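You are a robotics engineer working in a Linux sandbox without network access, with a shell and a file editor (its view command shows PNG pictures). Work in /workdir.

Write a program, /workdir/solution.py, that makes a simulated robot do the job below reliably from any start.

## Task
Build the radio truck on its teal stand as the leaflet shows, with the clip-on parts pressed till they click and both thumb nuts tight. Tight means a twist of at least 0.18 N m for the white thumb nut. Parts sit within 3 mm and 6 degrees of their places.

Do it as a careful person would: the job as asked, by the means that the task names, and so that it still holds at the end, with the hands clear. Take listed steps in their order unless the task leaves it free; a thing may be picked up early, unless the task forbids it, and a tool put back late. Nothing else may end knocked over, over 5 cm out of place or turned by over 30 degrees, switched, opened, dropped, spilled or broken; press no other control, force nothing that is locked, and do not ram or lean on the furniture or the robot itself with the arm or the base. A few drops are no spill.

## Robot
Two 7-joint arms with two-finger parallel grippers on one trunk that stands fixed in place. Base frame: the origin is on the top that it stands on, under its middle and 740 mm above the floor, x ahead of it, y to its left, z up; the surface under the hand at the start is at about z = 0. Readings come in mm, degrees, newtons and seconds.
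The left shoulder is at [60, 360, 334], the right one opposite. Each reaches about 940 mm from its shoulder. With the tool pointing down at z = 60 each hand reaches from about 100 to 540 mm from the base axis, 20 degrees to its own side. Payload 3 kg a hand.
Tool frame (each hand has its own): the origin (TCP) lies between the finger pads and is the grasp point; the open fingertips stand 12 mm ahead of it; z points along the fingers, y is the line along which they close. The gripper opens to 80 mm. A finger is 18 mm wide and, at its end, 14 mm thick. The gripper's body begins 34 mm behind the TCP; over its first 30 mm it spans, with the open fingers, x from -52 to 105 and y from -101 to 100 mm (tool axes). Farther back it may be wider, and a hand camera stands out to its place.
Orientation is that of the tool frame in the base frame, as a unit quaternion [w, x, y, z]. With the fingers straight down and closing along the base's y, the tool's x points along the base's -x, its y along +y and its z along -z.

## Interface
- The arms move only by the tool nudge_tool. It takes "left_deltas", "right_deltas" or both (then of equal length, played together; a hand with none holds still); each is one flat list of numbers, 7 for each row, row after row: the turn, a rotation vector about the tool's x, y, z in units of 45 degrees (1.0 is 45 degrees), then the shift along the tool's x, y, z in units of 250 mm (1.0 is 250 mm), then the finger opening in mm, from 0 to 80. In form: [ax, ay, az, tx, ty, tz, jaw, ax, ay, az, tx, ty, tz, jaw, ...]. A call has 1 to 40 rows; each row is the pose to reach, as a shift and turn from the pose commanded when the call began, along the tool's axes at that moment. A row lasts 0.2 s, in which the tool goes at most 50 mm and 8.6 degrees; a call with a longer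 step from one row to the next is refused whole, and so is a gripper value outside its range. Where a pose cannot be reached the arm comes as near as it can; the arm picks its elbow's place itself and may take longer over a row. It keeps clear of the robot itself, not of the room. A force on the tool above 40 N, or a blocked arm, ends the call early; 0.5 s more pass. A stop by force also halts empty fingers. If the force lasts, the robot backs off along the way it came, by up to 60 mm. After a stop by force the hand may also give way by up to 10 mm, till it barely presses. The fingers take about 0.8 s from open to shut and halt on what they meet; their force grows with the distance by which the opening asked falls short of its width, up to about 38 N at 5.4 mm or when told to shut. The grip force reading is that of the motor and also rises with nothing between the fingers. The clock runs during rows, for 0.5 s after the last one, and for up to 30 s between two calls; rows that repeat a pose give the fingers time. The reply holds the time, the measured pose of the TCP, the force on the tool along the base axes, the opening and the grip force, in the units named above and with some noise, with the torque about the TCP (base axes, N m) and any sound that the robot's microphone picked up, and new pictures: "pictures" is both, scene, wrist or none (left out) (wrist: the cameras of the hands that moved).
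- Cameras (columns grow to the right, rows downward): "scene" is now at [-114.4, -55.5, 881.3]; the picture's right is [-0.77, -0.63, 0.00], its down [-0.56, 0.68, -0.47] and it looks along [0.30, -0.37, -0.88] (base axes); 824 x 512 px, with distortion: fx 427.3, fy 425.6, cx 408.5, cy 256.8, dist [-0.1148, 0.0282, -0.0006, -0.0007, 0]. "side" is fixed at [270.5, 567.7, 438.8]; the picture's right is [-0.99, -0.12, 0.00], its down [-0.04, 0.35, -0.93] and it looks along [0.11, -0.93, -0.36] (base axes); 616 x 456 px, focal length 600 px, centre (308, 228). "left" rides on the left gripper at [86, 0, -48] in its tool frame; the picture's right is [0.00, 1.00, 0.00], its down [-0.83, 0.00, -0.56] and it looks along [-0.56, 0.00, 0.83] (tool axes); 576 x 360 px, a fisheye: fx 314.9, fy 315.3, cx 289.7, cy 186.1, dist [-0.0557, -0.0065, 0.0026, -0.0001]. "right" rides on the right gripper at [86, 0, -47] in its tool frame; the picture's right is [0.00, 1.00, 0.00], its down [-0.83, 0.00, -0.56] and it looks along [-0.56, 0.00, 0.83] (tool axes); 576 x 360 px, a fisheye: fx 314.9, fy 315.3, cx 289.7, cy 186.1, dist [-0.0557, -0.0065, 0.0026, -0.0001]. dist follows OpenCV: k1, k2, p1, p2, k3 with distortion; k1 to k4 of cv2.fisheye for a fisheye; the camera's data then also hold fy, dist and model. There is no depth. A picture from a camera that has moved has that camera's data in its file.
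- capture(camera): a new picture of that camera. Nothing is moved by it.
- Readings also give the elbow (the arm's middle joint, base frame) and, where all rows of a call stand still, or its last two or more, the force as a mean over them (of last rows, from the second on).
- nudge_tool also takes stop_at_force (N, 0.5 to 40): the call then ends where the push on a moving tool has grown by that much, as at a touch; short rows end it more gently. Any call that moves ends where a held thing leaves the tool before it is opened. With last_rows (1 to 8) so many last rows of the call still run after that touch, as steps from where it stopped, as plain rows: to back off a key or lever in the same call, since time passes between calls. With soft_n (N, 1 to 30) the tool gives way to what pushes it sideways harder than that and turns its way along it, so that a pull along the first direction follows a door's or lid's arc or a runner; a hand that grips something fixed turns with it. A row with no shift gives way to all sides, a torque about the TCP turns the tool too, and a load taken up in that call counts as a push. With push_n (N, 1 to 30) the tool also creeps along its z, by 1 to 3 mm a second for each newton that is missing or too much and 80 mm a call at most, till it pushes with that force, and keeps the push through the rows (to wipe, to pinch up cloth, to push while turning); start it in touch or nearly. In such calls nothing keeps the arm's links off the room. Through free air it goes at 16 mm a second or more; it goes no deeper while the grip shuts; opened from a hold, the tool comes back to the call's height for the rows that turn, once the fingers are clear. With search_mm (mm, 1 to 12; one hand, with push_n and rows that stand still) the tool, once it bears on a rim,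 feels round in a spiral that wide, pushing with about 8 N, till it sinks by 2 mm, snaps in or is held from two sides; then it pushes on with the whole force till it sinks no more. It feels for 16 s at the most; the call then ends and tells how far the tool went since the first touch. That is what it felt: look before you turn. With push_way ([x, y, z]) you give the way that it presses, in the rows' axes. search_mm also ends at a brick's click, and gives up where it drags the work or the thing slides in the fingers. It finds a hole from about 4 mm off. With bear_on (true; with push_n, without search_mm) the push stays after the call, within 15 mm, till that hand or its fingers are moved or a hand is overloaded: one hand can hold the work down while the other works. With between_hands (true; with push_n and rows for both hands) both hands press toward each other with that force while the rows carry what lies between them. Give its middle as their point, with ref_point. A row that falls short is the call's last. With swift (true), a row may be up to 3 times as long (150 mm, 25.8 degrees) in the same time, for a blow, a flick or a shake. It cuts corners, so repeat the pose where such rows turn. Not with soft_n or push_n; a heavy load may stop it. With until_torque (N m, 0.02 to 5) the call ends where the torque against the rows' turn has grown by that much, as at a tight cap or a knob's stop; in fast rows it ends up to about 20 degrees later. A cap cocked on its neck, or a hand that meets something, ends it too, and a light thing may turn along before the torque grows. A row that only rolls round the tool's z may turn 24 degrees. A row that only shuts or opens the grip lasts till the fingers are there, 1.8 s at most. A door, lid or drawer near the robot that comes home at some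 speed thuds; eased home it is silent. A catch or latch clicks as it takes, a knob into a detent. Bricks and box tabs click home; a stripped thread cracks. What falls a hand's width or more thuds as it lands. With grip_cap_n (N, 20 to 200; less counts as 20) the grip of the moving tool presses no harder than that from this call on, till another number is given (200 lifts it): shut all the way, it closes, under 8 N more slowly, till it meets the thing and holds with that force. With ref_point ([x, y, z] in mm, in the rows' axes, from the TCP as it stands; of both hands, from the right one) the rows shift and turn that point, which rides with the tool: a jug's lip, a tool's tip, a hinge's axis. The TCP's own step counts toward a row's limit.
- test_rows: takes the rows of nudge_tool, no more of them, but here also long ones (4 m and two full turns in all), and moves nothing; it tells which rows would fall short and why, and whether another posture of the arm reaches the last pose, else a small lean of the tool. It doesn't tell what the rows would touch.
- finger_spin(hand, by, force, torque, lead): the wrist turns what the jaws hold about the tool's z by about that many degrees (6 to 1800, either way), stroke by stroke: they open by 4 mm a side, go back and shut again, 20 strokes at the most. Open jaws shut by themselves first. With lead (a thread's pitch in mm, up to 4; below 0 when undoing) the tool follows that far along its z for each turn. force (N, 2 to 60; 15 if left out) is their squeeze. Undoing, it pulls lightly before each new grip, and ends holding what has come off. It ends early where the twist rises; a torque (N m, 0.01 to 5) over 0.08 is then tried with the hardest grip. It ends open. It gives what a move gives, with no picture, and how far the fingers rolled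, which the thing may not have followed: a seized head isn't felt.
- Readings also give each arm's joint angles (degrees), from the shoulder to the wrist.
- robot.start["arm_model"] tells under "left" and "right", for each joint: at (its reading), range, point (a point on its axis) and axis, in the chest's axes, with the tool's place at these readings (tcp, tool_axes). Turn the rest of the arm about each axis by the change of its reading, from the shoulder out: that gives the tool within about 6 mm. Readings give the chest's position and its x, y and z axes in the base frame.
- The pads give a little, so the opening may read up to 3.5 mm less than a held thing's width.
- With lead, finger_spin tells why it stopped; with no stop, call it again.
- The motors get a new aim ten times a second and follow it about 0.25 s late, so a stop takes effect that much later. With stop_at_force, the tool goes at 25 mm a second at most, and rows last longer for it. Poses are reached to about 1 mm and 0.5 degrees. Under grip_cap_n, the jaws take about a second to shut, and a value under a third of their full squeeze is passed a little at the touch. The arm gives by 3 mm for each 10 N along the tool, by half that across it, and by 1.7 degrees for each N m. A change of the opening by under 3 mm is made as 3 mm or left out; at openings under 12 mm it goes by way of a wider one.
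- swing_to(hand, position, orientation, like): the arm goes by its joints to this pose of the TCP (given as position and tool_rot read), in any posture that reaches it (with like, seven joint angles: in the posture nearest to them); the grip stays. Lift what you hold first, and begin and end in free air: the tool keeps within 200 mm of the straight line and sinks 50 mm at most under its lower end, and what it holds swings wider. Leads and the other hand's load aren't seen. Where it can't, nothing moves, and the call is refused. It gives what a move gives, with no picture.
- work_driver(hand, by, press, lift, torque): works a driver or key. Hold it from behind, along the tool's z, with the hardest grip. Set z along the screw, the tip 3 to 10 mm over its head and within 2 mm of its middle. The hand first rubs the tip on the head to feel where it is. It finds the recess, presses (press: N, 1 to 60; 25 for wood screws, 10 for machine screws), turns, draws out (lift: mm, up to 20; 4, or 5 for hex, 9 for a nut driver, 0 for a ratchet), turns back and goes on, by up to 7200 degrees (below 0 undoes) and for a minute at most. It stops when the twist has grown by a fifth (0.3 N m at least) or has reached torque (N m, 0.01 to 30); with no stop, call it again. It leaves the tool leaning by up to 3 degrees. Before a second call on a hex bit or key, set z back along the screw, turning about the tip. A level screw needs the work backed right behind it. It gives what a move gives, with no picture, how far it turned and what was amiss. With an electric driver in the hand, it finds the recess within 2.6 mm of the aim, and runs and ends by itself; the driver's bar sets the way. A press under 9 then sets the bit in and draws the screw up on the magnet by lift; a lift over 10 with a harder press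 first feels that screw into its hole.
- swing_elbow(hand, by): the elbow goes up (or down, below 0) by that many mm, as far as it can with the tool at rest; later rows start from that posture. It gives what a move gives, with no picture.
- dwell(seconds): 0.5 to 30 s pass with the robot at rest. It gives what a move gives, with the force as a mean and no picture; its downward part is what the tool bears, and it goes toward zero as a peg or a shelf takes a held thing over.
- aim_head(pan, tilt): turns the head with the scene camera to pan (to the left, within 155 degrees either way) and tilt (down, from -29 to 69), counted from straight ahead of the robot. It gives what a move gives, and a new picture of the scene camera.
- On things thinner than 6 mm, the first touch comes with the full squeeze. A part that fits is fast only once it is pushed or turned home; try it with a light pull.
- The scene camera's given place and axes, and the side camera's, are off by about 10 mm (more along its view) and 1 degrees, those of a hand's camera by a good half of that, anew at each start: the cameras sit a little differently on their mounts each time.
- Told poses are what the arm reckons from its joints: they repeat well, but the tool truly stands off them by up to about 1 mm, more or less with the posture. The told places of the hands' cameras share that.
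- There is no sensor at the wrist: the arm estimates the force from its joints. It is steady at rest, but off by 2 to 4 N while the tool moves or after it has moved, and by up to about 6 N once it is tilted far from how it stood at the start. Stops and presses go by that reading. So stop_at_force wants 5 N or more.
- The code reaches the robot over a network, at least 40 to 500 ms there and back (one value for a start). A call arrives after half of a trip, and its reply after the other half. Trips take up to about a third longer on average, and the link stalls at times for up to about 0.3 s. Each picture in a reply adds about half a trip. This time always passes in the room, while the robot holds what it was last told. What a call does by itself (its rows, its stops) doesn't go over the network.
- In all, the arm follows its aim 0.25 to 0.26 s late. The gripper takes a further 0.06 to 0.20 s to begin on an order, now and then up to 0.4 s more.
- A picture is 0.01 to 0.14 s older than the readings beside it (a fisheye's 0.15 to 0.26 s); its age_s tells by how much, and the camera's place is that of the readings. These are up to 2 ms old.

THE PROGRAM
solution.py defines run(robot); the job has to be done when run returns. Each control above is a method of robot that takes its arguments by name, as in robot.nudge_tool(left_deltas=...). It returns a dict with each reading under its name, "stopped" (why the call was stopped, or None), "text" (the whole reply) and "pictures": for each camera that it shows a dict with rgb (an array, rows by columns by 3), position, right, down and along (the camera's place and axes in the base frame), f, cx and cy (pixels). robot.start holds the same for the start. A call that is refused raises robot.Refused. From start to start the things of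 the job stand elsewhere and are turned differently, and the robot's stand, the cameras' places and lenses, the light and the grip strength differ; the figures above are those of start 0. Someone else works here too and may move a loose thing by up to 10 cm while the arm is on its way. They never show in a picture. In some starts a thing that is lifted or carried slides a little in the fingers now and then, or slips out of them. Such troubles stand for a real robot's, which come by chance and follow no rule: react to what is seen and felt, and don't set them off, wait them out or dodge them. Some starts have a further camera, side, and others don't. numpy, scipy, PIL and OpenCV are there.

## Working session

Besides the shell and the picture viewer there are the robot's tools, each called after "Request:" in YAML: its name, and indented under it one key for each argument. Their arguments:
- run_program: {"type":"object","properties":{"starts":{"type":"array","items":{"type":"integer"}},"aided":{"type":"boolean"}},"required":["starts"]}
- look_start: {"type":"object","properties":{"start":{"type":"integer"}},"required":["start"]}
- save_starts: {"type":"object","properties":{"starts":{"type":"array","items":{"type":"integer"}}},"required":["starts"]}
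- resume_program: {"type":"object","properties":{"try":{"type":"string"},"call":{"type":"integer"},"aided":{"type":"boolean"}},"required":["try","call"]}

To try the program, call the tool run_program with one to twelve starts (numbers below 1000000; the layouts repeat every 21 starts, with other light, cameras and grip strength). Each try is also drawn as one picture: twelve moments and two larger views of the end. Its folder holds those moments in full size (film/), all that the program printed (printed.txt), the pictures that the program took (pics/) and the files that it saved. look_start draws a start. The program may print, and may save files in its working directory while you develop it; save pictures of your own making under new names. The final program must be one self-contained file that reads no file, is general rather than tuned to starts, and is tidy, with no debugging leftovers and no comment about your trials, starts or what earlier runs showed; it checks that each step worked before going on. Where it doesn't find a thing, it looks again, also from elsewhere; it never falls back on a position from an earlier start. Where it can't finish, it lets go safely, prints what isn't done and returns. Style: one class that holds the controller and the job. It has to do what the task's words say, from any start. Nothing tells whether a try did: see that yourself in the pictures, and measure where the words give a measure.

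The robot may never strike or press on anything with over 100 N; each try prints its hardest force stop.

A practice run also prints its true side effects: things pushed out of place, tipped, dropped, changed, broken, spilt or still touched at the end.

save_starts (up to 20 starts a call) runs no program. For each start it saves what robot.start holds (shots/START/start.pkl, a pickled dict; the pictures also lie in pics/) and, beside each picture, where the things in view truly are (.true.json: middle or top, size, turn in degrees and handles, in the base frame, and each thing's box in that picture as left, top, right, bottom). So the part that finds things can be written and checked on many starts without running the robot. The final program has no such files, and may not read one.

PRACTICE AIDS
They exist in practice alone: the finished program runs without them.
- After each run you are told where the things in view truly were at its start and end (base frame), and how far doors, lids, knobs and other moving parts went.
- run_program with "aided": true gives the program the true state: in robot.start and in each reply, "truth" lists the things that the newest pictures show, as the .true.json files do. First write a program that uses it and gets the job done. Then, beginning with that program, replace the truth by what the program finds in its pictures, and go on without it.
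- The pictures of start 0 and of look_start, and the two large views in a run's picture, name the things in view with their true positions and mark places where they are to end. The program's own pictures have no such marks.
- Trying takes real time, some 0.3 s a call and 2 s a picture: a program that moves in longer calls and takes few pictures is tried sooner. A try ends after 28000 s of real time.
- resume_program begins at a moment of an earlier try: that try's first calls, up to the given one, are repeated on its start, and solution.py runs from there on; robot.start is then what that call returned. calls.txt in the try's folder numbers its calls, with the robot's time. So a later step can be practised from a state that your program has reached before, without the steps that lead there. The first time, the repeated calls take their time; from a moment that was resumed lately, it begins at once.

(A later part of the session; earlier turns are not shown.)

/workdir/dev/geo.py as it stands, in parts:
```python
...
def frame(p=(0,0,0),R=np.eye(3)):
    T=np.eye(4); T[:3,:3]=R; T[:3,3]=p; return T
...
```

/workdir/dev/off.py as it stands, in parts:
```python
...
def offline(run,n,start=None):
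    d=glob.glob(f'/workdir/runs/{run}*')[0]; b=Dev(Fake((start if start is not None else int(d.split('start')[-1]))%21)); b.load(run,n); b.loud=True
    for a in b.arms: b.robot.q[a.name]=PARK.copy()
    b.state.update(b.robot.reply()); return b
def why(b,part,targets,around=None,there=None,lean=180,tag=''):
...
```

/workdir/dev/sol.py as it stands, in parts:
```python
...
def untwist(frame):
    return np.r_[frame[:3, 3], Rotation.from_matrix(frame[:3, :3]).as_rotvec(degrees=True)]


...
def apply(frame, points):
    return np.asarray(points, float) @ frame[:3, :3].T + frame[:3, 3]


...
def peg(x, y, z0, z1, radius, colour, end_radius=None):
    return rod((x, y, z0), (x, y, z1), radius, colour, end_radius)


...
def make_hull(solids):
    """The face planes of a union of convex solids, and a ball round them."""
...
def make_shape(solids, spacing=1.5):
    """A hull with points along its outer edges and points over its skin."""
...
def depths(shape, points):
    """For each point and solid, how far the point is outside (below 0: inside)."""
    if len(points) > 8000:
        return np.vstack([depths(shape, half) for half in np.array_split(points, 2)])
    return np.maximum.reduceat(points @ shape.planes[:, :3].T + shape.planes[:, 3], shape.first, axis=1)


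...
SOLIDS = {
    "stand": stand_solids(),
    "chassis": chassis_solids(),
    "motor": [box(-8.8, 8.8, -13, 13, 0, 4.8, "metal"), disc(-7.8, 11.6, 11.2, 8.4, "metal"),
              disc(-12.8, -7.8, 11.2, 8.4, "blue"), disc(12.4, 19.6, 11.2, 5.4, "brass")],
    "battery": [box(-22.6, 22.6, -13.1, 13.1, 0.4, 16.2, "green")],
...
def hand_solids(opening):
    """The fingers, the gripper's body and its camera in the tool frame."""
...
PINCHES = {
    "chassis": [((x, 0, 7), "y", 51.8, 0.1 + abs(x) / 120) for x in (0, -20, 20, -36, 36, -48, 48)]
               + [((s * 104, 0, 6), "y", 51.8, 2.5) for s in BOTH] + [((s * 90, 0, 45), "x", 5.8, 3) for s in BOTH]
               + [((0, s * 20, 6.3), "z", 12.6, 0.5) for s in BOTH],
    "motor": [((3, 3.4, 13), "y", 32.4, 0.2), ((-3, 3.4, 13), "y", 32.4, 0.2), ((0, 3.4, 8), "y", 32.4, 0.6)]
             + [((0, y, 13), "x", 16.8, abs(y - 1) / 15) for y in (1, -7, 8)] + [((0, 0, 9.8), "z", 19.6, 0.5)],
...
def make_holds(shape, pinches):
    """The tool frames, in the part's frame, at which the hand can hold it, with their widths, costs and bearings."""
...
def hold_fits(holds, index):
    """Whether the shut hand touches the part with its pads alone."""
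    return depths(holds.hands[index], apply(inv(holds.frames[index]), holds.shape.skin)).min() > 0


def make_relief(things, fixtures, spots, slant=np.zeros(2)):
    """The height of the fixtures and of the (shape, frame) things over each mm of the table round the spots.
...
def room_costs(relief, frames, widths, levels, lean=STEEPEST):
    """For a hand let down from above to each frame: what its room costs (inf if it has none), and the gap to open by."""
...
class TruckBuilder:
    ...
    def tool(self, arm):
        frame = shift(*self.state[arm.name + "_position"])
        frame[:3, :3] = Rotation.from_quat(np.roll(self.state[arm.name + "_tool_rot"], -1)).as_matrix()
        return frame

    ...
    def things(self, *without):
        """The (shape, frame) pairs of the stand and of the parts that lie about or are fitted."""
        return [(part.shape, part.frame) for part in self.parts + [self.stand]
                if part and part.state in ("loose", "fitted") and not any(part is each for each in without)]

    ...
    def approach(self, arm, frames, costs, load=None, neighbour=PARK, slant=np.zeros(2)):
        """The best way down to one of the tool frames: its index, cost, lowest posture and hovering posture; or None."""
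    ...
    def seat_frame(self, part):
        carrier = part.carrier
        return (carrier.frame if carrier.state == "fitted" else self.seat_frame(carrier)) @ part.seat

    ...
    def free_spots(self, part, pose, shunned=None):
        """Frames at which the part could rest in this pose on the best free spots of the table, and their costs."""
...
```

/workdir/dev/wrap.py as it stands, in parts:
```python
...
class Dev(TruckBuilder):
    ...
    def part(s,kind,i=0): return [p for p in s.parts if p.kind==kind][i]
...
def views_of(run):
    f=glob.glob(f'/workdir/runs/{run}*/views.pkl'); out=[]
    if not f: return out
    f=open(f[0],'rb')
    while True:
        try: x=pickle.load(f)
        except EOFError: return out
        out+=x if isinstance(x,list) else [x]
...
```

View /workdir/m1.png

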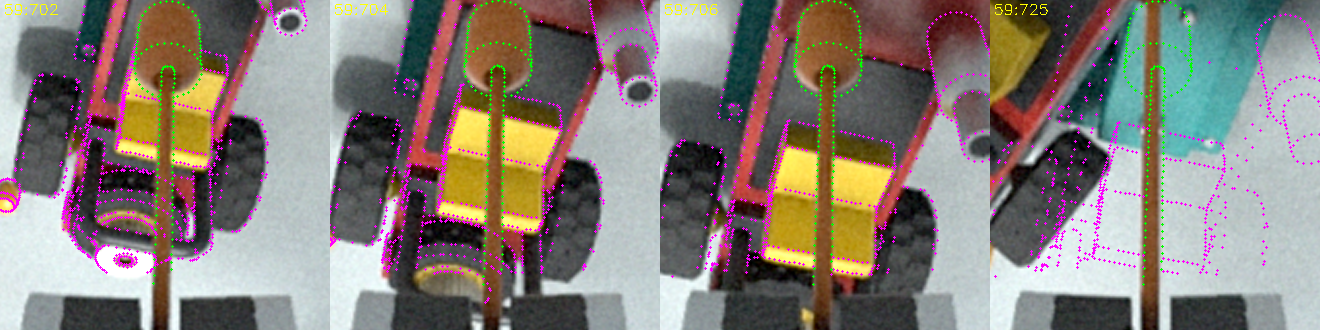

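```bash
cd /workdir; for d in runs/06[0-7]* runs/070*; do [ -f $d/log.txt ] && awk -v d=${d#runs/} '/ == /{k=$3; if(k=="aerial") printf "\n%s %s %s %s %s %s %s %s: ", d,$4,$6,$7,$8,$9,$10,$11} k=="aerial" && /pecks/{s=$0; sub(/.*pecks /,"",s); sub(/ at.*/,"",s); printf "%s ", substr(s,1,60)} k=="aerial" && /snap/{printf "SNAP "}' $d/log.txt; done | cut -c1-220; cd dev; cat > t_a.py <<'E'
from wrap import *
sh=make_shape(SOLIDS['aerial']); h=make_holds(sh,PINCHES['aerial'])
fat=make_shape([peg(0,0,30,93,5.5,'')]).skin
for i,f in enumerate(h.frames):
    if f[2,3]<50 and abs(f[2,2])>0.3 and f[2,2]<0 and f[1,1]>0 and h.costs[i]<0.5 and hold_fits(h,i):
        print(f[:3,3].round(1), np.degrees(np.arctan2(f[0,2],-f[2,2])).round(), round(h.costs[i],2), depths(make_hull(hand_solids(16)[4:]),apply(inv(f),sh.skin)).min().round(1))
E
../py t_a.py | cut -c1-100 | head -60
```

```text
060_start4 left [0 0 90 0 0 0]: [0.41] [0.4 0.3 3.0 0.4] SNAP 
060_start7 right [0 0 90 0 0 0]: [4.4 4.2 4.2 4.2 4.0 4.1 4.0 3.8 3.8 3.9 3.8 4.0 3.6 3.6 0.9 SNAP 
060_start9 left [0 0 90 0 0 0]: [1.95] SNAP 
062_start5 left [0 0 90 0 0 0]: [2.27] [2.3 2.3 5.2 5.1 5.1 4.7 4.8 4.8 4.8 4.8 4.6 4.6 4.5 1.6] SNAP 
064_start0 left [0 0 90 0 0 0]: [2.5 4.9 4.8 2.7] SNAP 
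064_start2 right [-1 0 90 0 -8 0]: [2.15] SNAP 
066_start29 right [0 0 90 0 0 0]: [4.26 1.66] SNAP 
066_start32 left [0 0 90 0 0 0]: [1.08] SNAP 
066_start34 left [0 0 90 0 0 0]: [1.82] SNAP 
066_start35 left [0 0 90 0 0 0]: [2.9 3.2 5.9 5.7 5.5 5.6 5.6 5.6 5.6 5.8 5.7 5.6 5.8 5.7 5.7 [2.2 2.2 2.0 2.1 2.2 2.2 2.1 2.1 2.2 1.9 2.1 2.0 1.9 1.9 1.9 
066_start35 left [0 0 90 0 0 0]: 
067_start42 left [0 0 90 0 0 0]: [2.07] [2.0 2.1 4.6 4.8 4.7 4.5 4.8 4.7 4.6 4.8 4.8 4.9 4.7 4.7 4.5 [0.3 0.4 0.5 0.4 0.5 0.3 0.4 0.5 0.4 0.2 0.6 0.3 0.4 0.7 0.2 
067_start42 left [0 0 90 0 0 0]: 
067_start42 left [0 0 90 0 0 0]: [1.78] SNAP 
067_start45 right [-1 0 90 0 -8 0]: [1.29] SNAP 
067_start48 left [1 0 90 13 0 180]: [2.8 2.7 3.0 1.0] SNAP 
067_start54 right [0 0 90 0 0 0]: [0.90] SNAP 
070_start57 right [0 0 90 0 0 0]: [2.4 2.6 2.5 0.0] SNAP 
070_start58 left [0 0 90 0 0 0]: [1.56] SNAP 
070_start59 right [0 0 90 0 0 0]: [3.6 3.6 3.5 3.7 3.5 3.5 3.8 3.6 3.6 3.4 3.7 -0.0] [1.0 0.5 0.6 0.1 0.4 0.7 0.1 0.6 0.3 0.1 0.8 0.2 0.6 -0.1 0. [-0.1 0.5 0.2 0.2 0.3 -0.1 -0.6 0.0 0.5 -0.5 -0.2 -0.1 -0.2  
070_start59 right [0 0 90 0 0 0]: 
070_start59 left [0 0 90 0 0 0]: 
070_start60 left [0 0 90 0 0 0]: [0.29] SNAP 
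070_start77 left [0 0 90 0 0 0]: [0.74] SNAP 
[ 2.1  0.  14.4] -32.0 0.0 2.3
[ 3.7  0.  16.9] -32.0 0.13 3.7
[ 5.   0.  19.1] -32.0 0.43 4.8
[ 5.9  0.  12. ] -32.0 0.18 5.8
[ 7.5  0.  14.6] -32.0 0.31 7.3
[ 2.6  0.  14.1] -40.0 0.0 7.5
[ 4.5  0.  16.4] -40.0 0.13 8.7
[ 6.1  0.  18.3] -40.0 0.43 10.3
[ 6.   0.  11.2] -40.0 0.18 10.1
[ 7.9  0.  13.5] -40.0 0.31 11.7
[-0.9  0.  17. ] -40.0 0.18 4.0
[ 1.1  0.  19.3] -40.0 0.31 5.7
[ 3.   0.  13.7] -48.0 0.0 11.9
[ 5.2  0.  15.7] -48.0 0.13 14.0
[ 7.1  0.  17.4] -48.0 0.43 15.0
[ 6.   0.  10.3] -48.0 0.18 14.5
[ 8.2  0.  12.3] -48.0 0.31 16.2
[-0.  0. 17.] -48.0 0.18 9.3
[ 2.2  0.  19. ] -48.0 0.31 11.0
[ 3.3  0.  13.2] -56.0 0.0 15.8
[ 5.8  0.  14.9] -56.0 0.13 18.8
[ 7.9  0.  16.3] -56.0 0.43 20.1
[5.8 0.  9.5] -56.0 0.18 16.5
[ 8.3  0.  11.2] -56.0 0.31 18.7
[ 0.8  0.  17. ] -56.0 0.18 13.7
[ 3.3  0.  18.6] -56.0 0.31 16.0
[ 3.6  0.  12.8] -64.0 0.0 20.0
[ 6.3  0.  14.1] -64.0 0.13 23.0
[ 8.5  0.  15.2] -64.0 0.43 24.7
[5.6 0.  8.7] -64.0 0.18 19.5
[ 8.3  0.  10. ] -64.0 0.31 21.7
[ 1.6  0.  16.8] -64.0 0.18 18.3
[ 4.3  0.  18.1] -64.0 0.31 20.8
[ 3.8  0.  12.2] -72.0 0.0 24.6
[ 6.7  0.  13.2] -72.0 0.13 27.6
[ 9.   0.  13.9] -72.0 0.43 28.9
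[5.2 0.  8. ] -72.0 0.18 23.9
[8.  0.  8.9] -72.0 0.31 26.1
[ 2.4  0.  16.5] -72.0 0.18 23.4
[ 5.3  0.  17.4] -72.0 0.31 25.8
[-3.8  0.  12.2] 72.0 0.0 19.2
[-6.7  0.  13.2] 72.0 0.13 21.8
[-9.   0.  13.9] 72.0 0.43 23.0
[-2.4  0.  16.5] 72.0 0.18 17.9
[-5.3  0.  17.4] 72.0 0.31 20.5
[-5.2  0.   8. ] 72.0 0.18 20.1
[-8.   0.   8.9] 72.0 0.31 22.2
[-3.6  0.  12.8] 64.0 0.0 11.0
[-6.3  0.  14.1] 64.0 0.13 13.3
[-8.5  0.  15.2] 64.0 0.43 14.8
[-1.6  0.  16.8] 64.0 0.18 9.7
[-4.3  0.  18.1] 64.0 0.31 12.0
[-5.6  0.   8.7] 64.0 0.18 13.5
[-8.3  0.  10. ] 64.0 0.31 14.6
[-3.3  0.  13.2] 56.0 0.0 4.7
[-5.8  0.  14.9] 56.0 0.13 5.6
[-7.9  0.  16.3] 56.0 0.43 7.7
[-0.8  0.  17. ] 56.0 0.18 2.6
[-3.3  0.  18.6] 56.0 0.31 3.8
[-5.8  0.   9.5] 56.0 0.18 6.9
```

```bash
cd /workdir; cat > dev/st_push.py <<'E'
import glob,re,collections
out=collections.defaultdict(list)
for f in sorted(glob.glob('/workdir/runs/06[0-7]*/log.txt')+glob.glob('/workdir/runs/07*/log.txt')):
    k=None; h=None; snap=False
    for l in open(f):
        m=re.match(r'\d+ == ([a-z ]+) (left|right)',l)
        if m: k=m[1]
        m=re.match(r'\d+ thumb ([a-z ]+) (left|right)',l)
        if m: k='T '+m[1]; h=0; out[k].append('|')
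        m=re.match(r'\d+ pecks \[([^\]]*)\]',l)
        if m: h=float(m[1].split()[-1]); snap=False; out[k].append('|%.1f:'%h)
        if 'snap' in l: snap=True
        m=re.match(r'\d+ pushed \[\S+ \S+ (\S+)\] (\S+)',l)
        if m: out[k].append('%.1f/%d%s'%(h+float(m[1]),float(m[2]),'*' if snap else '')); snap=False
for k,v in out.items(): print(k,' '.join(v).replace(': ',':'))
E
./py dev/st_push.py | cut -c1-900
```

```text
motor |1.3:0.0/15* |1.3:0.1/18* |1.7:0.2/21* |1.0:|2.0:0.5/13* |1.4:0.3/23* |0.6:|1.3:0.0/23* |0.3:-0.9/16 -1.8/20* |1.8:0.4/20* |0.9:-0.4/21* |2.1:0.8/22* |1.3:-0.8/18* |1.3:|1.7:0.5/15 0.0/20* |0.9:-0.6/22* |0.8:-2.0/15* |2.8:0.3/18* |1.6:0.2/0 |1.0:|0.3:|1.2:-0.2/18* |0.7:-0.7/18* |0.5:|0.7:-0.5/19* |0.6:
receiver |0.7:0.5/13 |0.8:0.3/16 |1.2:0.9/19 |1.3:0.0/20* |1.1:-0.0/18* |1.3:-0.0/22* |0.9:0.6/16 -0.2/19* |2.1:0.6/24* |3.2:2.0/22* |0.5:-0.2/25 -0.3/33 |1.1:0.8/17 -0.2/23* |1.2:-0.2/19* |1.2:-0.1/19* |1.2:0.1/20* |2.0:0.8/23* |1.2:-0.2/21* |1.3:1.0/17 -0.2/21* |0.6:-0.6/23* |1.0:0.7/18 -0.4/25* |0.4:-7.4/2 -8.8/7 -8.9/14 |0.1:-1.1/20 -1.4/25 -1.6/32 |1.4:-0.1/23* |1.6:0.4/21* |0.6:-0.9/25* |1.3:0.9/17 -0.3/22* |1.1:0.1/23* |1.1:-0.3/18* |1.2:-0.0/23* |0.7:-0.7/21*
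T receiver | 0.8/14*
bumper |0.9:-0.1/15* |1.4:-0.1/19* |1.6:-0.1/22* |0.7:-1.5/23* |0.6:-1.3/14* |1.5:0.8/25* |1.7:-0.5/20* |1.5:0.2/30* |4.4:2.2/20 |2.1:1.8/26 |2.3:1.1/26* |0.8:-0.4/28* |0.7:-1.4/28* |1.1:-0.7/24* |1.9:0.1/22* |1.7:-0.1/17* |0.8:-0.5/28* |1.4:0.5/23* |0.6:-0.8/25* |1.3:0.3/26* |1.9:-1.0/20* |1.2:-0.4/17* |0.5:-1.0/22* |2.3:0.8/26 -0.3/33 |0.9:-0.5/20 -4.2/19 |-0.0:-2.0/21* |2.0:0.6/24* |1.2:-0.1/26*
bull bar |1.3:0.3/16 |2.4:0.7/17 |1.4:-0.2/17 |1.4:0.3/22* |2.1:1.1/14* |2.6:1.8/20* |2.3:1.5/16* |1.6:0.5/21* |2.0:0.9/20* |2.8:1.9/20* |1.7:0.7/21* |1.6:1.0/20* |0.7:-0.6/18* |3.1:2.0/20* |2.7:3.7/29 |2.2:1.8/16 |2.5:1.3/16* |1.9:1.0/18* |0.5:-0.7/15* |1.8:-0.1/21* |0.3:-0.6/17* |0.8:-0.6/18* |1.1:0.0/21* |1.7:0.8/23* |1.8:0.6/15* |2.8:2.2/18* |0.3:-0.7/21* |0.9:-0.5/14 -1.8/21* |2.1:2.2/25 2.1/33 |2.3:2.2/25 2.2/32 |2.0:1.9/25 1.8/36 |2.3:1.4/23*
roll bar |3.5:3.3/20 |3.6:2.8/25 |-0.1:-0.6/15 |-0.2:-1.5/18* |1.2:-0.2/15* |4.1:4.2/14 |3.0:2.8/19 |2.0:1.0/19* |4.0:3.9/19 |1.6:0.5/17* |2.5:1.8/18 |2.6:2.2/18 |1.8:-1.7/7* |1.2:0.2/15* |0.5:-2.0/15* |0.6:-1.4/15* |0.7:-0.6/16* |0.9:-0.9/15* |0.5:-1.0/21* |2.2:0.2/15 -0.7/23* |0.7:-1.6/14* |2.8:2.5/18 |3.6:2.7/17 |1.3:-0.2/18* |2.0:0.2/12 -1.0/19* |0.5:-1.1/8* |0.9:-1.0/9 -2.3/12* |1.3:-0.7/11 -1.7/16*
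T roll bar | -0.2/13 -0.2/21 | -0.4/16* | -0.2/22* | -8.3/1 -11.7/1 -14.9/0 | -8.7/0 -11.9/0 -15.1/0
seat |2.2:0.6/14* |2.5:1.4/19* |1.4:0.5/19* |1.8:1.7/19 |2.8:2.0/14 |3.2:2.9/14 |1.9:1.1/14 0.8/21* |1.6:0.4/3* |1.5:0.3/20* |2.4:1.3/22* |0.8:0.5/24 0.4/32 |6.1:4.3/20 |2.6:-2.3/11 -3.3/15 -3.3/23 |2.2:1.0/16* |1.3:0.0/17* |2.0:1.7/19 |1.9:1.5/17 0.6/22* |1.4:0.1/23* |1.5:0.6/3* |1.2:0.2/21* |1.1:-0.0/23* |1.1:0.0/-6* |1.4:-0.2/20* |1.0:-0.4/19* |1.8:0.4/20*
exhaust |1.1:0.1/18* |1.7:0.5/13* |2.4:1.0/15* |0.3:-1.3/18* |2.5:2.6/20* |1.6:0.4/16* |0.7:-0.5/15* |2.2:1.2/16* |1.8:1.4/14 0.4/15* |0.6:-0.7/20* |2.0:0.6/17* |1.5:0.3/14* |1.8:0.5/17* |1.0:-0.4/15* |1.3:-0.1/13* |0.9:-0.4/15* |1.6:0.5/12* |1.4:0.2/12* |1.3:0.2/13*
aerial |0.4:0.0/12 |0.4:-0.6/13 |0.9:-0.6/19* |1.9:0.3/15* |2.3:2.0/14 |1.6:0.2/16* |2.7:1.0/11 1.4/16* |2.1:0.8/17* |1.7:0.4/16* |1.1:-0.4/15* |1.8:0.5/14* |2.1:1.9/17 |1.9:1.3/15 0.6/18 0.1/23 |2.1:1.7/12 |0.7:0.4/13 0.4/17 0.4/21 |0.4:0.0/12 0.0/16 -0.1/20 |1.8:1.6/12 0.2/14* |1.3:-0.1/15* |1.0:-0.5/13* |0.9:-1.1/17* |0.0:-1.5/19* |1.6:0.8/15 -0.5/17* |-0.0:-4.9/7 -10.1/2 -13.6/0 |-0.1:-8.1/0 -11.1/-1 -14.6/-1 |-0.3:-9.0/0 -12.3/0 -14.5/0 |0.3:-1.5/15* |0.7:-0.7/15*
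T aerial | 1.1/10 -0.1/13*
cab |1.1:-0.1/22* |0.6:-1.5/14* |1.1:0.7/18 |1.6:0.1/22* |1.3:-0.1/24* |1.4:0.1/15 -0.1/18 -0.4/26* |1.5:-0.0/18* |0.9:0.5/23 -0.2/28* |1.5:1.1/20 0.2/27* |1.0:0.5/20 -0.3/27* |1.4:1.2/15 -0.0/19* |0.5:-1.2/21* |0.1:-0.5/18 -0.7/25 -1.5/31* |0.3:-0.8/17* |0.4:-0.8/23* |0.4:-0.4/18 -0.5/24 -1.5/30* |0.1:-0.9/17 -2.2/26* |-0.1:-1.4/21*
beacon |2.5:2.4/11 |2.2:1.3/14* |1.6:1.2/13 |1.9:0.3/15* |2.0:0.2/19* |0.5:-1.1/15* |1.7:0.5/20* |1.7:0.1/17* |1.7:1.3/17 |1.6:0.5/20* |1.6:1.2/17 |1.8:0.1/17* |3.4:2.4/15* |2.8:1.6/14* |1.9:0.7/20* |1.8:0.6/16* |1.5:0.0/17* |1.4:-0.2/17* |1.2:-0.2/18* |1.1:-0.1/19* |2.4:1.0/17* |1.8:0.4/18* |2.0:1.7/16 |1.9:1.6/17 0.9/22* |2.5:2.3/15 |2.4:2.1/15 |2.4:2.1/14 |2.2:2.1/15 |2.2:2.0/14 |2.2:2.0/14 |2.2:1.0/14* |1.2:-0.1/20* |1.1:-0.4/17* |1.2:0.9/18 -0.1/25* |1.4:0.4/17* |0.8:-0.4/19* |0.9:-0.2/21* |0.9:-0.8/20* |0.8:-0.6/21* |1.7:1.0/17 0.1/22* |2.2:1.4/18 0.8/22* |2.0:-1.0/14* |2.0:-1.0/16* |1.6:0.3/22* |1.6:0.2/17*
T motor | 0.0/27* | 0.2/28* | -0.2/25* | -0.3/25* | 0.2/25* | -0.3/3* | -0.4/23* | -0.1/2*
T seat | 1.8/17 1.7/22 1.5/27 | -3.1/3 | -3.7/13 -11.1/2 -11.3/8 | -4.0/13 -11.4/3 -11.7/10
T bumper | 1.8/25* | -3.8/13 -4.1/22 | -3.5/14 -3.7/22 | -4.2/12 -4.4/18
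```

```bash
cd /workdir; awk '$1>=663 && $1<=1052' runs/070_start58/log.txt | grep -v " carrier \| place .* 0\.[5-9]" | cut -c1-170 | head -80
```

```text
663 -- bull bar 1 923s
663 shift bull bar right 4.36 2.61 [349.42 -521.00]
671   stopped nudge row 2 (right hand): touch [1.0 -1.9 2.7]
671 shift bull bar right 6.40 2.61 [349.42 -521.00]
678   stopped nudge row 2 (right hand): touch [0.5 0.8 -2.4]
678 shift bull bar right 8.42 2.61 [349.42 -521.00]
685   stopped nudge row 2 (right hand): touch [-0.6 0.4 -1.4]
685 shift bull bar right 10.46 2.61 [349.42 -521.00]
692   stopped nudge row 2 (right hand): touch [-0.6 -2.4 0.0]
692 shift bull bar right 12.34 2.61 [349.42 -521.00]
699   stopped nudge row 2 (right hand): touch [2.8 -1.0 -0.5]
699 shift bull bar right 14.33 2.61 [349.42 -521.00]
706   stopped nudge row 2 (right hand): touch [0.1 -2.1 1.7]
706 no plan bull bar [140.2 -529.3 8.5] [1.0 -0.0 -0.0]
718 -- bull bar 2 1092s
718 shift bull bar right 16.37 2.61 [349.42 -521.00]
726   stopped nudge row 2 (right hand): touch [1.7 0.5 1.2]
726 shift bull bar right 18.37 2.61 [349.42 -521.00]
733   stopped nudge row 2 (right hand): touch [0.4 -1.7 -1.0]
733 shift bull bar right 20.37 2.61 [349.42 -521.00]
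739 place bull bar 0.45 [0.1 -0.8 2.8 7.5 -0.1 -0.1] 7
741 shut 12.50 37.80 35.10 [0.4 -0.1 -0.4 -0.1 -0.2 0.2]
763 place bull bar 0.47 [0.9 -0.7 46.2 179.9 -1.1 -1.5] 6
763 shift bull bar right 20.72 2.52 [276.16 -597.32]
765 place bull bar 0.48 [0.2 -1.0 0.0 -0.4 0.1 0.0] 7
795 found bull bar 1.08 [181.3 -498.8 4.9] [0.8 -0.0 -0.5]
795 seek bull bar 11 []
795 shift bull bar right 1.23
795 no plan bull bar [166.3 -509.0 11.6] [0.8 -0.0 -0.5]
807 -- bull bar 3 1326s
807 shift bull bar right 1.13
815   short right [187.3 -517.8 104.6] [-0.0 -0.3 54.9] 0.17 [53 4 -113 163 -162 -17 -37] [(row 1: the arm would meet the robot's body; short by 16.0 mm and 0.0 degrees)]
817 shift bull bar right 2.00
826   stopped nudge row 2 (right hand): touch [0.6 -3.3 -0.7]
826 sink [-0.6 -0.2 6.4] [0.6 -3.3 -0.7]
827 drag bull bar [-4.14 -15.45] [-0.7 -1.8 7.6]
828 dragged [-4.1 -15.5 0.0] [-0.1 0.8 -0.2]
855 found bull bar 1.12 [180.5 -505.9 11.7] [1.0 0.0 0.0]
855 seek bull bar 10 []
855 shift bull bar right 3.96 2.61 [349.42 -521.00]
867   stopped nudge row 2 (right hand): touch [-1.1 0.5 -0.7]
867 shift bull bar right 4.27 2.61 [349.42 -521.00]
879   stopped nudge row 2 (right hand): touch [0.3 2.3 -4.3]
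879 shift bull bar right 5.95 2.61 [349.42 -521.00]
890   stopped nudge row 2 (right hand): touch [1.2 1.6 -1.6]
890 shift bull bar right 6.29 2.61 [349.42 -521.00]
902   stopped nudge row 2 (right hand): touch [1.7 -0.2 1.8]
902 no plan bull bar [164.5 -517.8 7.5] [1.0 -0.0 -0.0]
913 -- bull bar 4 1534s
913 shift bull bar right 6.44 2.52 [276.16 -597.32]
919   stopped nudge row 2 (right hand): touch [-0.9 1.4 -4.0]
919 shift bull bar right 7.96 2.61 [349.42 -521.00]
927   stopped nudge row 2 (right hand): touch [1.9 -1.4 0.5]
927 shift bull bar right 8.36 2.61 [349.42 -521.00]
939   stopped nudge row 2 (right hand): touch [1.0 0.1 3.9]
939 shift bull bar right 9.96 2.61 [349.42 -521.00]
947 place bull bar 0.48 [-0.5 -1.1 0.4 0.4 0.0 -0.1] 7
950   stopped nudge row 2 (right hand): touch [0.5 -1.0 -0.3]
950 shift bull bar right 10.34 2.61 [349.42 -521.00]
962   stopped nudge row 2 (right hand): touch [0.6 1.3 0.1]
962 shift bull bar right 11.96 2.61 [349.42 -521.00]
973   stopped nudge row 2 (right hand): touch [-0.1 -0.9 -2.2]
973 no plan bull bar [161.0 -515.1 6.6] [1.0 -0.0 -0.0]
986 -- bull bar 5 1701s
986 shift bull bar right 12.37 2.61 [349.42 -521.00]
995   stopped nudge row 2 (right hand): touch [1.1 0.0 -0.3]
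995 shift bull bar right 8.50 2.52 [276.16 -597.32]
1006 shut 37.20 37.80 35.00 [0.1 0.1 -0.1 0.2 -0.2 -0.2]
1010   refused swing_to right
1019 == bull bar right 2.52 [16 0 11 0 56 0] 8.00 4.00 [33 56]
1026 shut 57.20 57.20 35.20 [-0.1 0.1 0.4 0.3 -0.1 0.0]
1037 steady 0.00
1043 pecks [1.77] at [0.2 -0.4 0.1]
1044    heard: snap
1044 pushed [-0.2 0.1 -1.2] 15.10 [0.4 0.8 0.4] 21.10
1050 clear 0 0 [-1.5 inf -1.2 inf -1.2 inf -0.8 inf -0.8 inf]
1052 -- body 1 1796s
1052 == body right 0.78 [8 0 17 -25 0 178] 8.00 4.00 [15 15]
```

```bash
cd /workdir; ls runs/070_start58 | head -20 | tr '\n' ' '; sed -n '664,680p' runs/070_start58/calls.txt | cut -c1-260; cd dev; cat > t_b.py <<'E'
from wrap import *
vs=views_of('070_start58')
for v in vs:
    if 663<v.n<745: print(v.n, v.hand, v.tool[:3,3].round(1), v.tool[:3,2].round(2), v.tool[:3,0].round(2), round(v.opening), [ (t['centre'],t.get('tilt'),t['yaw']) for t in v.truth if 'bull' in t['name']])
E
../py t_b.py | cut -c1-200 | head -30
```

```text
calls.txt film film.png log.txt pics printed.txt solution.py state1052.pkl state111.pkl state1118.pkl state1157.pkl state1192.pkl state1232.pkl state1272.pkl state128.pkl state1299.pkl state1332.pkl state1366.pkl state1398.pkl state1432.pkl 664 1358.6 s swing_to
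665 1361.3 s swing_to
666 1363.7 s swing_to
667 1366.1 s swing_to
668 1367.8 s nudge_tool
669 1370.0 s nudge_tool
670 1371.1 s nudge_tool
671 1374.0 s nudge_tool
672 1388.4 s nudge_tool
673 1390.6 s nudge_tool
674 1392.2 s swing_to
675 1393.2 s nudge_tool
676 1395.5 s nudge_tool
677 1396.5 s nudge_tool
678 1399.4 s nudge_tool
679 1414.4 s nudge_tool
680 1415.8 s nudge_tool
668 right [ 251.3 -523.6  144.8] [-0.23  0.45 -0.86] [-0.4   0.77  0.5 ] 54 [([156.0, -521.0, 13.0], 90, 27.0)]
670 right [ 187.6 -523.2   65.1] [-0.23  0.45 -0.86] [-0.4   0.77  0.5 ] 54 [([156.0, -521.0, 13.0], 90, 27.0)]
675 right [ 250.5 -522.9  144.5] [-0.23  0.45 -0.87] [-0.39  0.77  0.5 ] 54 [([157.0, -520.0, 13.0], 90, 27.0)]
677 right [ 187.1 -522.1   65.1] [-0.23  0.45 -0.86] [-0.39  0.77  0.5 ] 54 [([157.0, -520.0, 13.0], 90, 27.0)]
682 right [ 251.3 -522.2  145.6] [-0.23  0.45 -0.86] [-0.39  0.77  0.5 ] 54 [([158.0, -520.0, 13.0], 90, 27.0)]
684 right [ 187.5 -520.6   65.3] [-0.23  0.45 -0.87] [-0.38  0.78  0.5 ] 54 [([158.0, -520.0, 13.0], 90, 27.0)]
689 right [ 251.7 -521.2  145.2] [-0.23  0.45 -0.87] [-0.39  0.77  0.5 ] 54 [([158.0, -519.0, 13.0], 90, 27.0)]
691 right [ 189.4 -523.3   65.4] [-0.2   0.46 -0.87] [-0.34  0.79  0.5 ] 54 [([158.0, -519.0, 13.0], 90, 27.0)]
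696 right [ 253.5 -523.   144.8] [-0.23  0.45 -0.87] [-0.39  0.77  0.5 ] 54 [([158.0, -519.0, 13.0], 90, 28.0)]
698 right [ 190.4 -522.9   64.8] [-0.23  0.45 -0.86] [-0.39  0.77  0.5 ] 54 [([158.0, -519.0, 13.0], 90, 28.0)]
703 right [ 254.  -522.9  144.6] [-0.23  0.45 -0.86] [-0.39  0.77  0.5 ] 54 [([158.0, -518.0, 13.0], 90, 28.0)]
705 right [ 189.7 -522.6   64.8] [-0.24  0.44 -0.86] [-0.39  0.77  0.5 ] 54 [([158.0, -518.0, 13.0], 90, 28.0)]
714 right [ 159.7 -586.3  150.2] [-0.43  0.25 -0.87] [-0.75  0.43  0.5 ] 80 [([158.0, -518.0, 13.0], 90, 28.0)]
716 right [ 223.3 -523.2  150.3] [-0.25  0.43 -0.87] [-0.43  0.75  0.5 ] 80 [([158.0, -518.0, 13.0], 90, 28.0)]
718 right [ 213.1 -556.3  150.2] [-0.    0.5  -0.87] [-0.    0.87  0.5 ] 80 [([158.0, -518.0, 13.0], 90, 28.0)]
723 right [ 253.7 -521.4  145. ] [-0.23  0.44 -0.87] [-0.39  0.77  0.5 ] 54 [([158.0, -518.0, 13.0], 90, 28.0)]
725 right [ 189.4 -520.6   64.5] [-0.25  0.44 -0.86] [-0.41  0.76  0.5 ] 54 [([158.0, -518.0, 13.0], 90, 28.0)]
730 right [ 253.8 -521.5  144.1] [-0.24  0.44 -0.86] [-0.4   0.77  0.5 ] 54 [([158.0, -518.0, 13.0], 90, 28.0)]
732 right [ 189.7 -521.1   64.3] [-0.24  0.44 -0.86] [-0.39  0.77  0.5 ] 54 [([158.0, -518.0, 13.0], 90, 28.0)]
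737 right [ 253.4 -521.9  144.6] [-0.24  0.45 -0.86] [-0.39  0.77  0.51] 54 [([165.0, -514.0, 6.0], 127, 28.0)]
739 right [ 190.9 -521.2   64.9] [-0.24  0.45 -0.86] [-0.39  0.77  0.51] 54 [([165.0, -514.0, 6.0], 127, 28.0)]
```

```bash
cd /workdir; awk '$1>=1052 && $1<=1160' runs/070_start58/log.txt | grep -v " carrier \| place .* 0\.[5-9]\|tipped\|sink" | cut -c1-170 | head -30; grep -n "above 40\|40 N\|blocked" runs/070_start58/log.txt | cut -c1-200; awk '$1>=1299 && $1<=1510' runs/070_start58/log.txt | grep -v " carrier " | cut -c1-170 | head -50
```

```text
1052 -- body 1 1796s
1052 == body right 0.78 [8 0 17 -25 0 178] 8.00 4.00 [15 15]
1060 inspect battery 0.71 0.79 [0.0 0.3 -0.6 0.2 0.1 -1.2]
1060 inspect geared axle 1.08 0.78 [-0.6 0.8 -1.0 -0.3 0.1 0.7]
1060 inspect plain axle 0.63 0.71 [-0.5 -0.6 -1.0 -0.0 -0.2 0.1]
1069 shut 55.20 55.40 34.50 [0.3 -0.3 0.0 0.0 0.3 0.2]
1073   SLIP  []
1118 found body 1.45 [422.2 -493.5 16.2] [-0.0 -0.0 1.0]
1118 seek body 18 []
1118 -- body 2 1853s
1118 == body right 0.86 [9 0 17 -13 0 180] 8.00 4.00 [7 7]
1128 inspect battery 0.83 0.84 [0.3 0.4 -0.3 -0.0 -1.2 0.1]
1128 inspect geared axle 0.77 0.84 [-0.4 0.8 -0.7 -0.3 0.1 0.7]
1128 inspect plain axle 0.70 0.74 [-0.1 -0.6 -0.7 -0.4 -0.1 0.1]
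1133 place body 1.02 [0.1 0.2 -0.3 -0.0 0.4 -0.0] 6
1137 shut 55.20 55.40 34.60 [0.2 0.2 0.2 0.2 0.1 0.1]
1154 clear 0 0 [-3.9 inf -3.6 inf -3.6 inf -3.3 inf -3.3 inf]
1157 inspect body 1.04 1.14 [-1.1 -0.5 -0.6 -0.1 0.2 -0.1]
1157 -- spare wheel 1 1900s
1157 == spare wheel left 0.36 [0 0 17 0 0 0] 8.00 4.00 [0 0]
437:1374   stopped nudge row 4 (right hand): the force on the tool passed its limit at 40 N (the readings are [1.3 0.2 -2.8]
1299 -- seat 1 2235s
1299 shift seat right 0.01
1302 place seat 0.88 [-0.3 0.1 -0.1 0.0 0.2 -0.1] 6
1306   stopped nudge row 2 (right hand): touch [1.4 0.4 -2.1]
1306 sink [0.3 0.2 4.3] [1.4 0.4 -2.1]
1307 drag seat [-39.34 -146.82] [-0.2 -0.2 3.1]
1308 dragged [-39.3 -146.8 0.0] [0.6 -1.2 -3.2]
1332 found seat 1.24 [453.1 -286.5 16.5] [-0.0 0.0 1.0]
1332 seek seat 11 []
1332 shift seat right 0.00
1334 place seat 0.92 [-0.2 0.1 -0.1 -0.0 0.3 0.1] 6
1338   stopped nudge row 4 (right hand): touch [0.8 0.4 -1.3]
1338 sink [0.2 -0.2 4.5] [0.8 0.4 -1.3]
1339 drag seat [-39.34 -146.82] [-1.8 -0.3 6.8]
1340 dragged [-39.3 -146.8 0.0] [1.1 -1.1 -3.2]
1366 found seat 1.26 [451.0 -284.2 16.0] [-0.0 -0.0 1.0]
1366 seek seat 12 []
1366 shift seat right 0.00
1368 place seat 0.87 [-0.0 -0.1 -0.2 -0.1 0.2 0.2] 6
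1372   stopped nudge row 3 (right hand): touch [1.0 0.2 -2.4]
1372 sink [0.1 0.2 5.0] [1.0 0.2 -2.4]
1373 drag seat [-39.34 -146.82] [-1.9 -0.5 5.9]
1374   stopped nudge row 4 (right hand): the force on the tool passed its limit at 40 N (the readings are [1.3 0.2 -2.8]
1374 dragged [0.7 -8.5 2.7] [1.3 0.2 -2.8]
1398 found seat 1.40 [449.5 -285.3 15.7] [-0.0 -0.0 1.0]
1398 seek seat 11 []
1398 shift seat right 0.00
1400 place seat 1.03 [-0.1 -0.1 -0.4 0.0 -0.0 0.3] 6
1404   stopped nudge row 2 (right hand): touch [0.3 -1.1 -3.7]
1404 sink [0.2 -0.1 5.5] [0.3 -1.1 -3.7]
1405 drag seat [-39.34 -146.82] [-0.9 -1.0 2.5]
1406 dragged [-39.3 -146.8 0.0] [0.5 -2.3 -2.9]
1432 found seat 0.86 [446.2 -281.6 16.3] [-0.0 -0.0 1.0]
1432 seek seat 12 []
1432 shift seat right 0.00
1434 place seat 0.77 [-0.4 0.2 -0.0 0.0 0.1 -0.7] 6
1438   stopped nudge row 3 (right hand): touch [0.2 -1.3 -2.8]
1438 sink [0.2 -0.1 4.7] [0.2 -1.3 -2.8]
1439 drag seat [6.21 -23.18] [-1.4 -1.6 2.4]
1440 dragged [6.2 -23.2 0.0] [0.3 1.2 -2.0]
1468 found seat 1.36 [445.9 -280.1 15.8] [-0.0 -0.0 1.0]
1468 seek seat 12 []
1468 shift seat right 0.00
1470 place seat 0.85 [-0.1 -0.1 -0.1 -0.0 0.1 0.2] 6
1474   stopped nudge row 3 (right hand): touch [2.3 -1.5 -2.5]
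1474 sink [-0.0 0.1 5.5] [2.3 -1.5 -2.5]
1475 drag seat [-0.00 -48.00] [-0.2 -2.0 5.9]
1476 dragged [0.0 -48.0 0.0] [0.6 -0.6 -3.8]
1498 found seat 1.38 [443.7 -276.0 16.1] [-0.0 -0.0 1.0]
1498 seek seat 10 []
```

```bash
cd /workdir; awk '$1>=1510 && $1<=2485' runs/070_start58/log.txt | grep " shift\| == \|no plan\|found\| drag " | cut -c1-110 | awk 'NR%1==0' | tail -32; grep -n "seat" runs/070_start58/log.txt | head -8 | cut -c1-120; cd dev; S=400 C=3 ../py multi.py 070_start58:1302,1334,1368:seat:130 2>&1 | cut -c1-200 | head
```

```text
2121 found seat 1.39 [442.3 -279.5 16.1] [-0.0 -0.0 1.0]
2121 shift seat right 0.00
2129 drag seat [-0.00 -80.00] [-1.7 -0.7 5.1]
2154 found seat 1.36 [439.0 -275.7 16.0] [-0.0 -0.0 1.0]
2154 shift seat right 0.00
2161 drag seat [-0.00 -96.00] [-1.7 -2.1 6.4]
2186 found seat 1.35 [435.8 -271.5 15.9] [-0.0 -0.0 1.0]
2186 no plan seat [435.6 -270.6 -0.1] [-0.0 -0.0 1.0]
2194 shift seat right 0.00
2201 drag seat [-39.34 -146.82] [0.4 0.0 3.6]
2228 found seat 1.27 [428.6 -268.7 16.2] [-0.0 -0.0 1.0]
2228 shift seat left 0.00
2238 drag seat [24.00 -41.57] [1.8 -0.8 6.7]
2266 found seat 1.33 [430.2 -266.6 15.8] [-0.0 -0.0 1.0]
2266 shift seat right 0.00
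2273 drag seat [-0.00 -120.00] [-0.5 -0.8 6.3]
2298 found seat 1.36 [426.5 -262.3 16.2] [-0.0 -0.0 1.0]
2298 shift seat right 0.00
2305 drag seat [-0.00 -144.00] [-1.6 1.6 6.3]
2330 found seat 1.28 [423.0 -258.6 16.4] [-0.0 -0.0 1.0]
2330 shift seat right 0.00
2337 drag seat [-0.00 -152.00] [2.2 -0.9 2.7]
2360 found seat 0.77 [420.1 -260.0 16.1] [0.0 -0.0 1.0]
2360 shift seat right 0.04
2368 drag seat [-0.00 -152.00] [-1.4 -2.1 4.2]
2395 found seat 1.45 [421.5 -285.5 12.4] [1.0 0.0 0.1]
2395 no plan seat [418.0 -269.9 12.4] [1.0 0.0 0.1]
2403 shift seat right 1.32 4.65 [392.01 -433.48]
2420 shift seat right 2.51 2.02 [385.87 -447.82]
2459 found seat 1.35 [385.7 -448.7 15.8] [0.0 0.0 1.0]
2459 == seat right 2.02 [-7 0 22 25 0 178] 8.00 4.00 [15 15]
2481 shift exhaust left 1.10 2.35 [194.55 -0.42]
12:128 shift seat right 0.00
13:130 place seat 0.92 [-0.5 0.0 -0.4 -0.1 0.1 0.9] 6
16:135 drag seat [-33.13 -123.64] [-0.2 -2.8 6.6]
18:160 found seat 1.32 [463.8 -289.3 16.2] [-0.0 0.0 1.0]
20:160 seek seat 11 []
21:160 shift seat right 0.00
22:162 place seat 0.97 [-0.1 0.2 -0.2 0.0 0.2 -0.5] 6
25:167 drag seat [-31.06 -115.91] [-1.8 0.1 7.1]
```

View /workdir/m1.png

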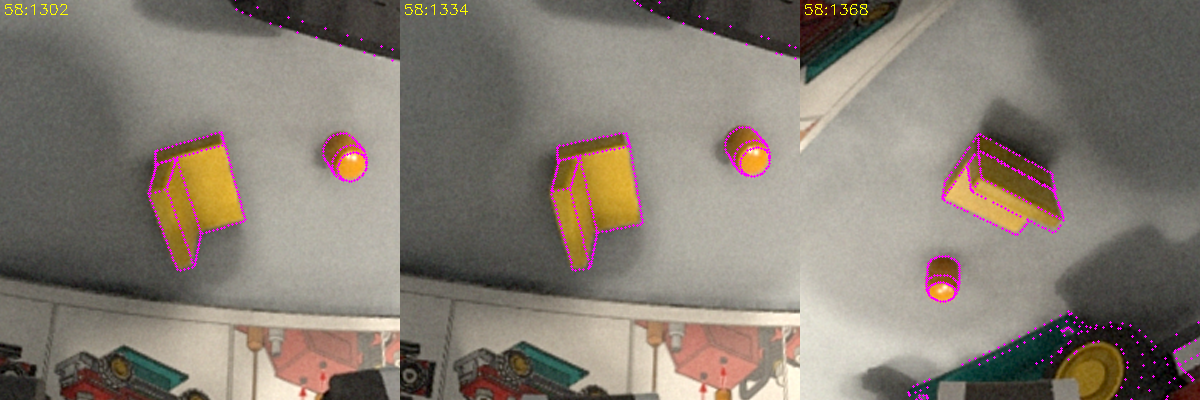

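```bash
cd /workdir/dev; cat > t_b.py <<'E'
from off import *
import time
b=offline('070_start58',1299); p=b.part('seat'); print(b.room, p.frame[:3,3], untwist(p.frame)[3:])
why(b,p,b.seat_frame(p)[None],tag='fit',lean=66)
fr,c=b.free_spots(p,p.shape.templates[0].pose); why(b,p,fr,tag='spots')
h=b.holds['seat']; R=make_relief(b.things(p),b.fixtures,p.frame[None,:2,3])
F=p.frame@h.frames; t,_=room_costs(R,F,h.widths,TAKING); ok=np.flatnonzero(np.isfinite(t)); ok=[i for i in ok if hold_fits(h,i)]; print(len(ok))
for i in ok[:200:8]:
    print(untwist(h.frames[i]@inv(DOWN)).round(), t[i].round(2), [bool(b.approach(a,F[i][None],t[i][None],(p.shape,inv(h.frames[i])))) for a in b.arms])
print([(q.kind,q.frame[:2,3].round()) for q in b.parts if q.state=='loose'])
E
../py t_b.py | cut -c1-300 | head -50
```

```text
(np.float64(-737.3202697328948), [(np.float64(508.5), np.float64(-429.32026973289476), np.float64(0.1797302671052421)), (np.float64(514.5), np.float64(188.67973026710524), np.float64(869.1797302671052)), (np.float64(526.5), np.float64(220.17973026710524), np.float64(869.1797302671052)), (np.float64(
fit seat [ 451. -286.    1.] n 517 take 0 leave 111 all 0  left pick 0 place 20 right pick 0 place 12
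spots seat [ 451. -286.    1.] n 472 take 0 leave 288 all 0  left pick 0 place 20 right pick 0 place 20
0
[('seat', array([ 451., -286.])), ('exhaust', array([ 127., -188.])), ('aerial', array([368.,  79.])), ('cab', array([ 453., -663.])), ('beacon', array([213., -70.])), ('beacon', array([ 428., -233.]))]
```

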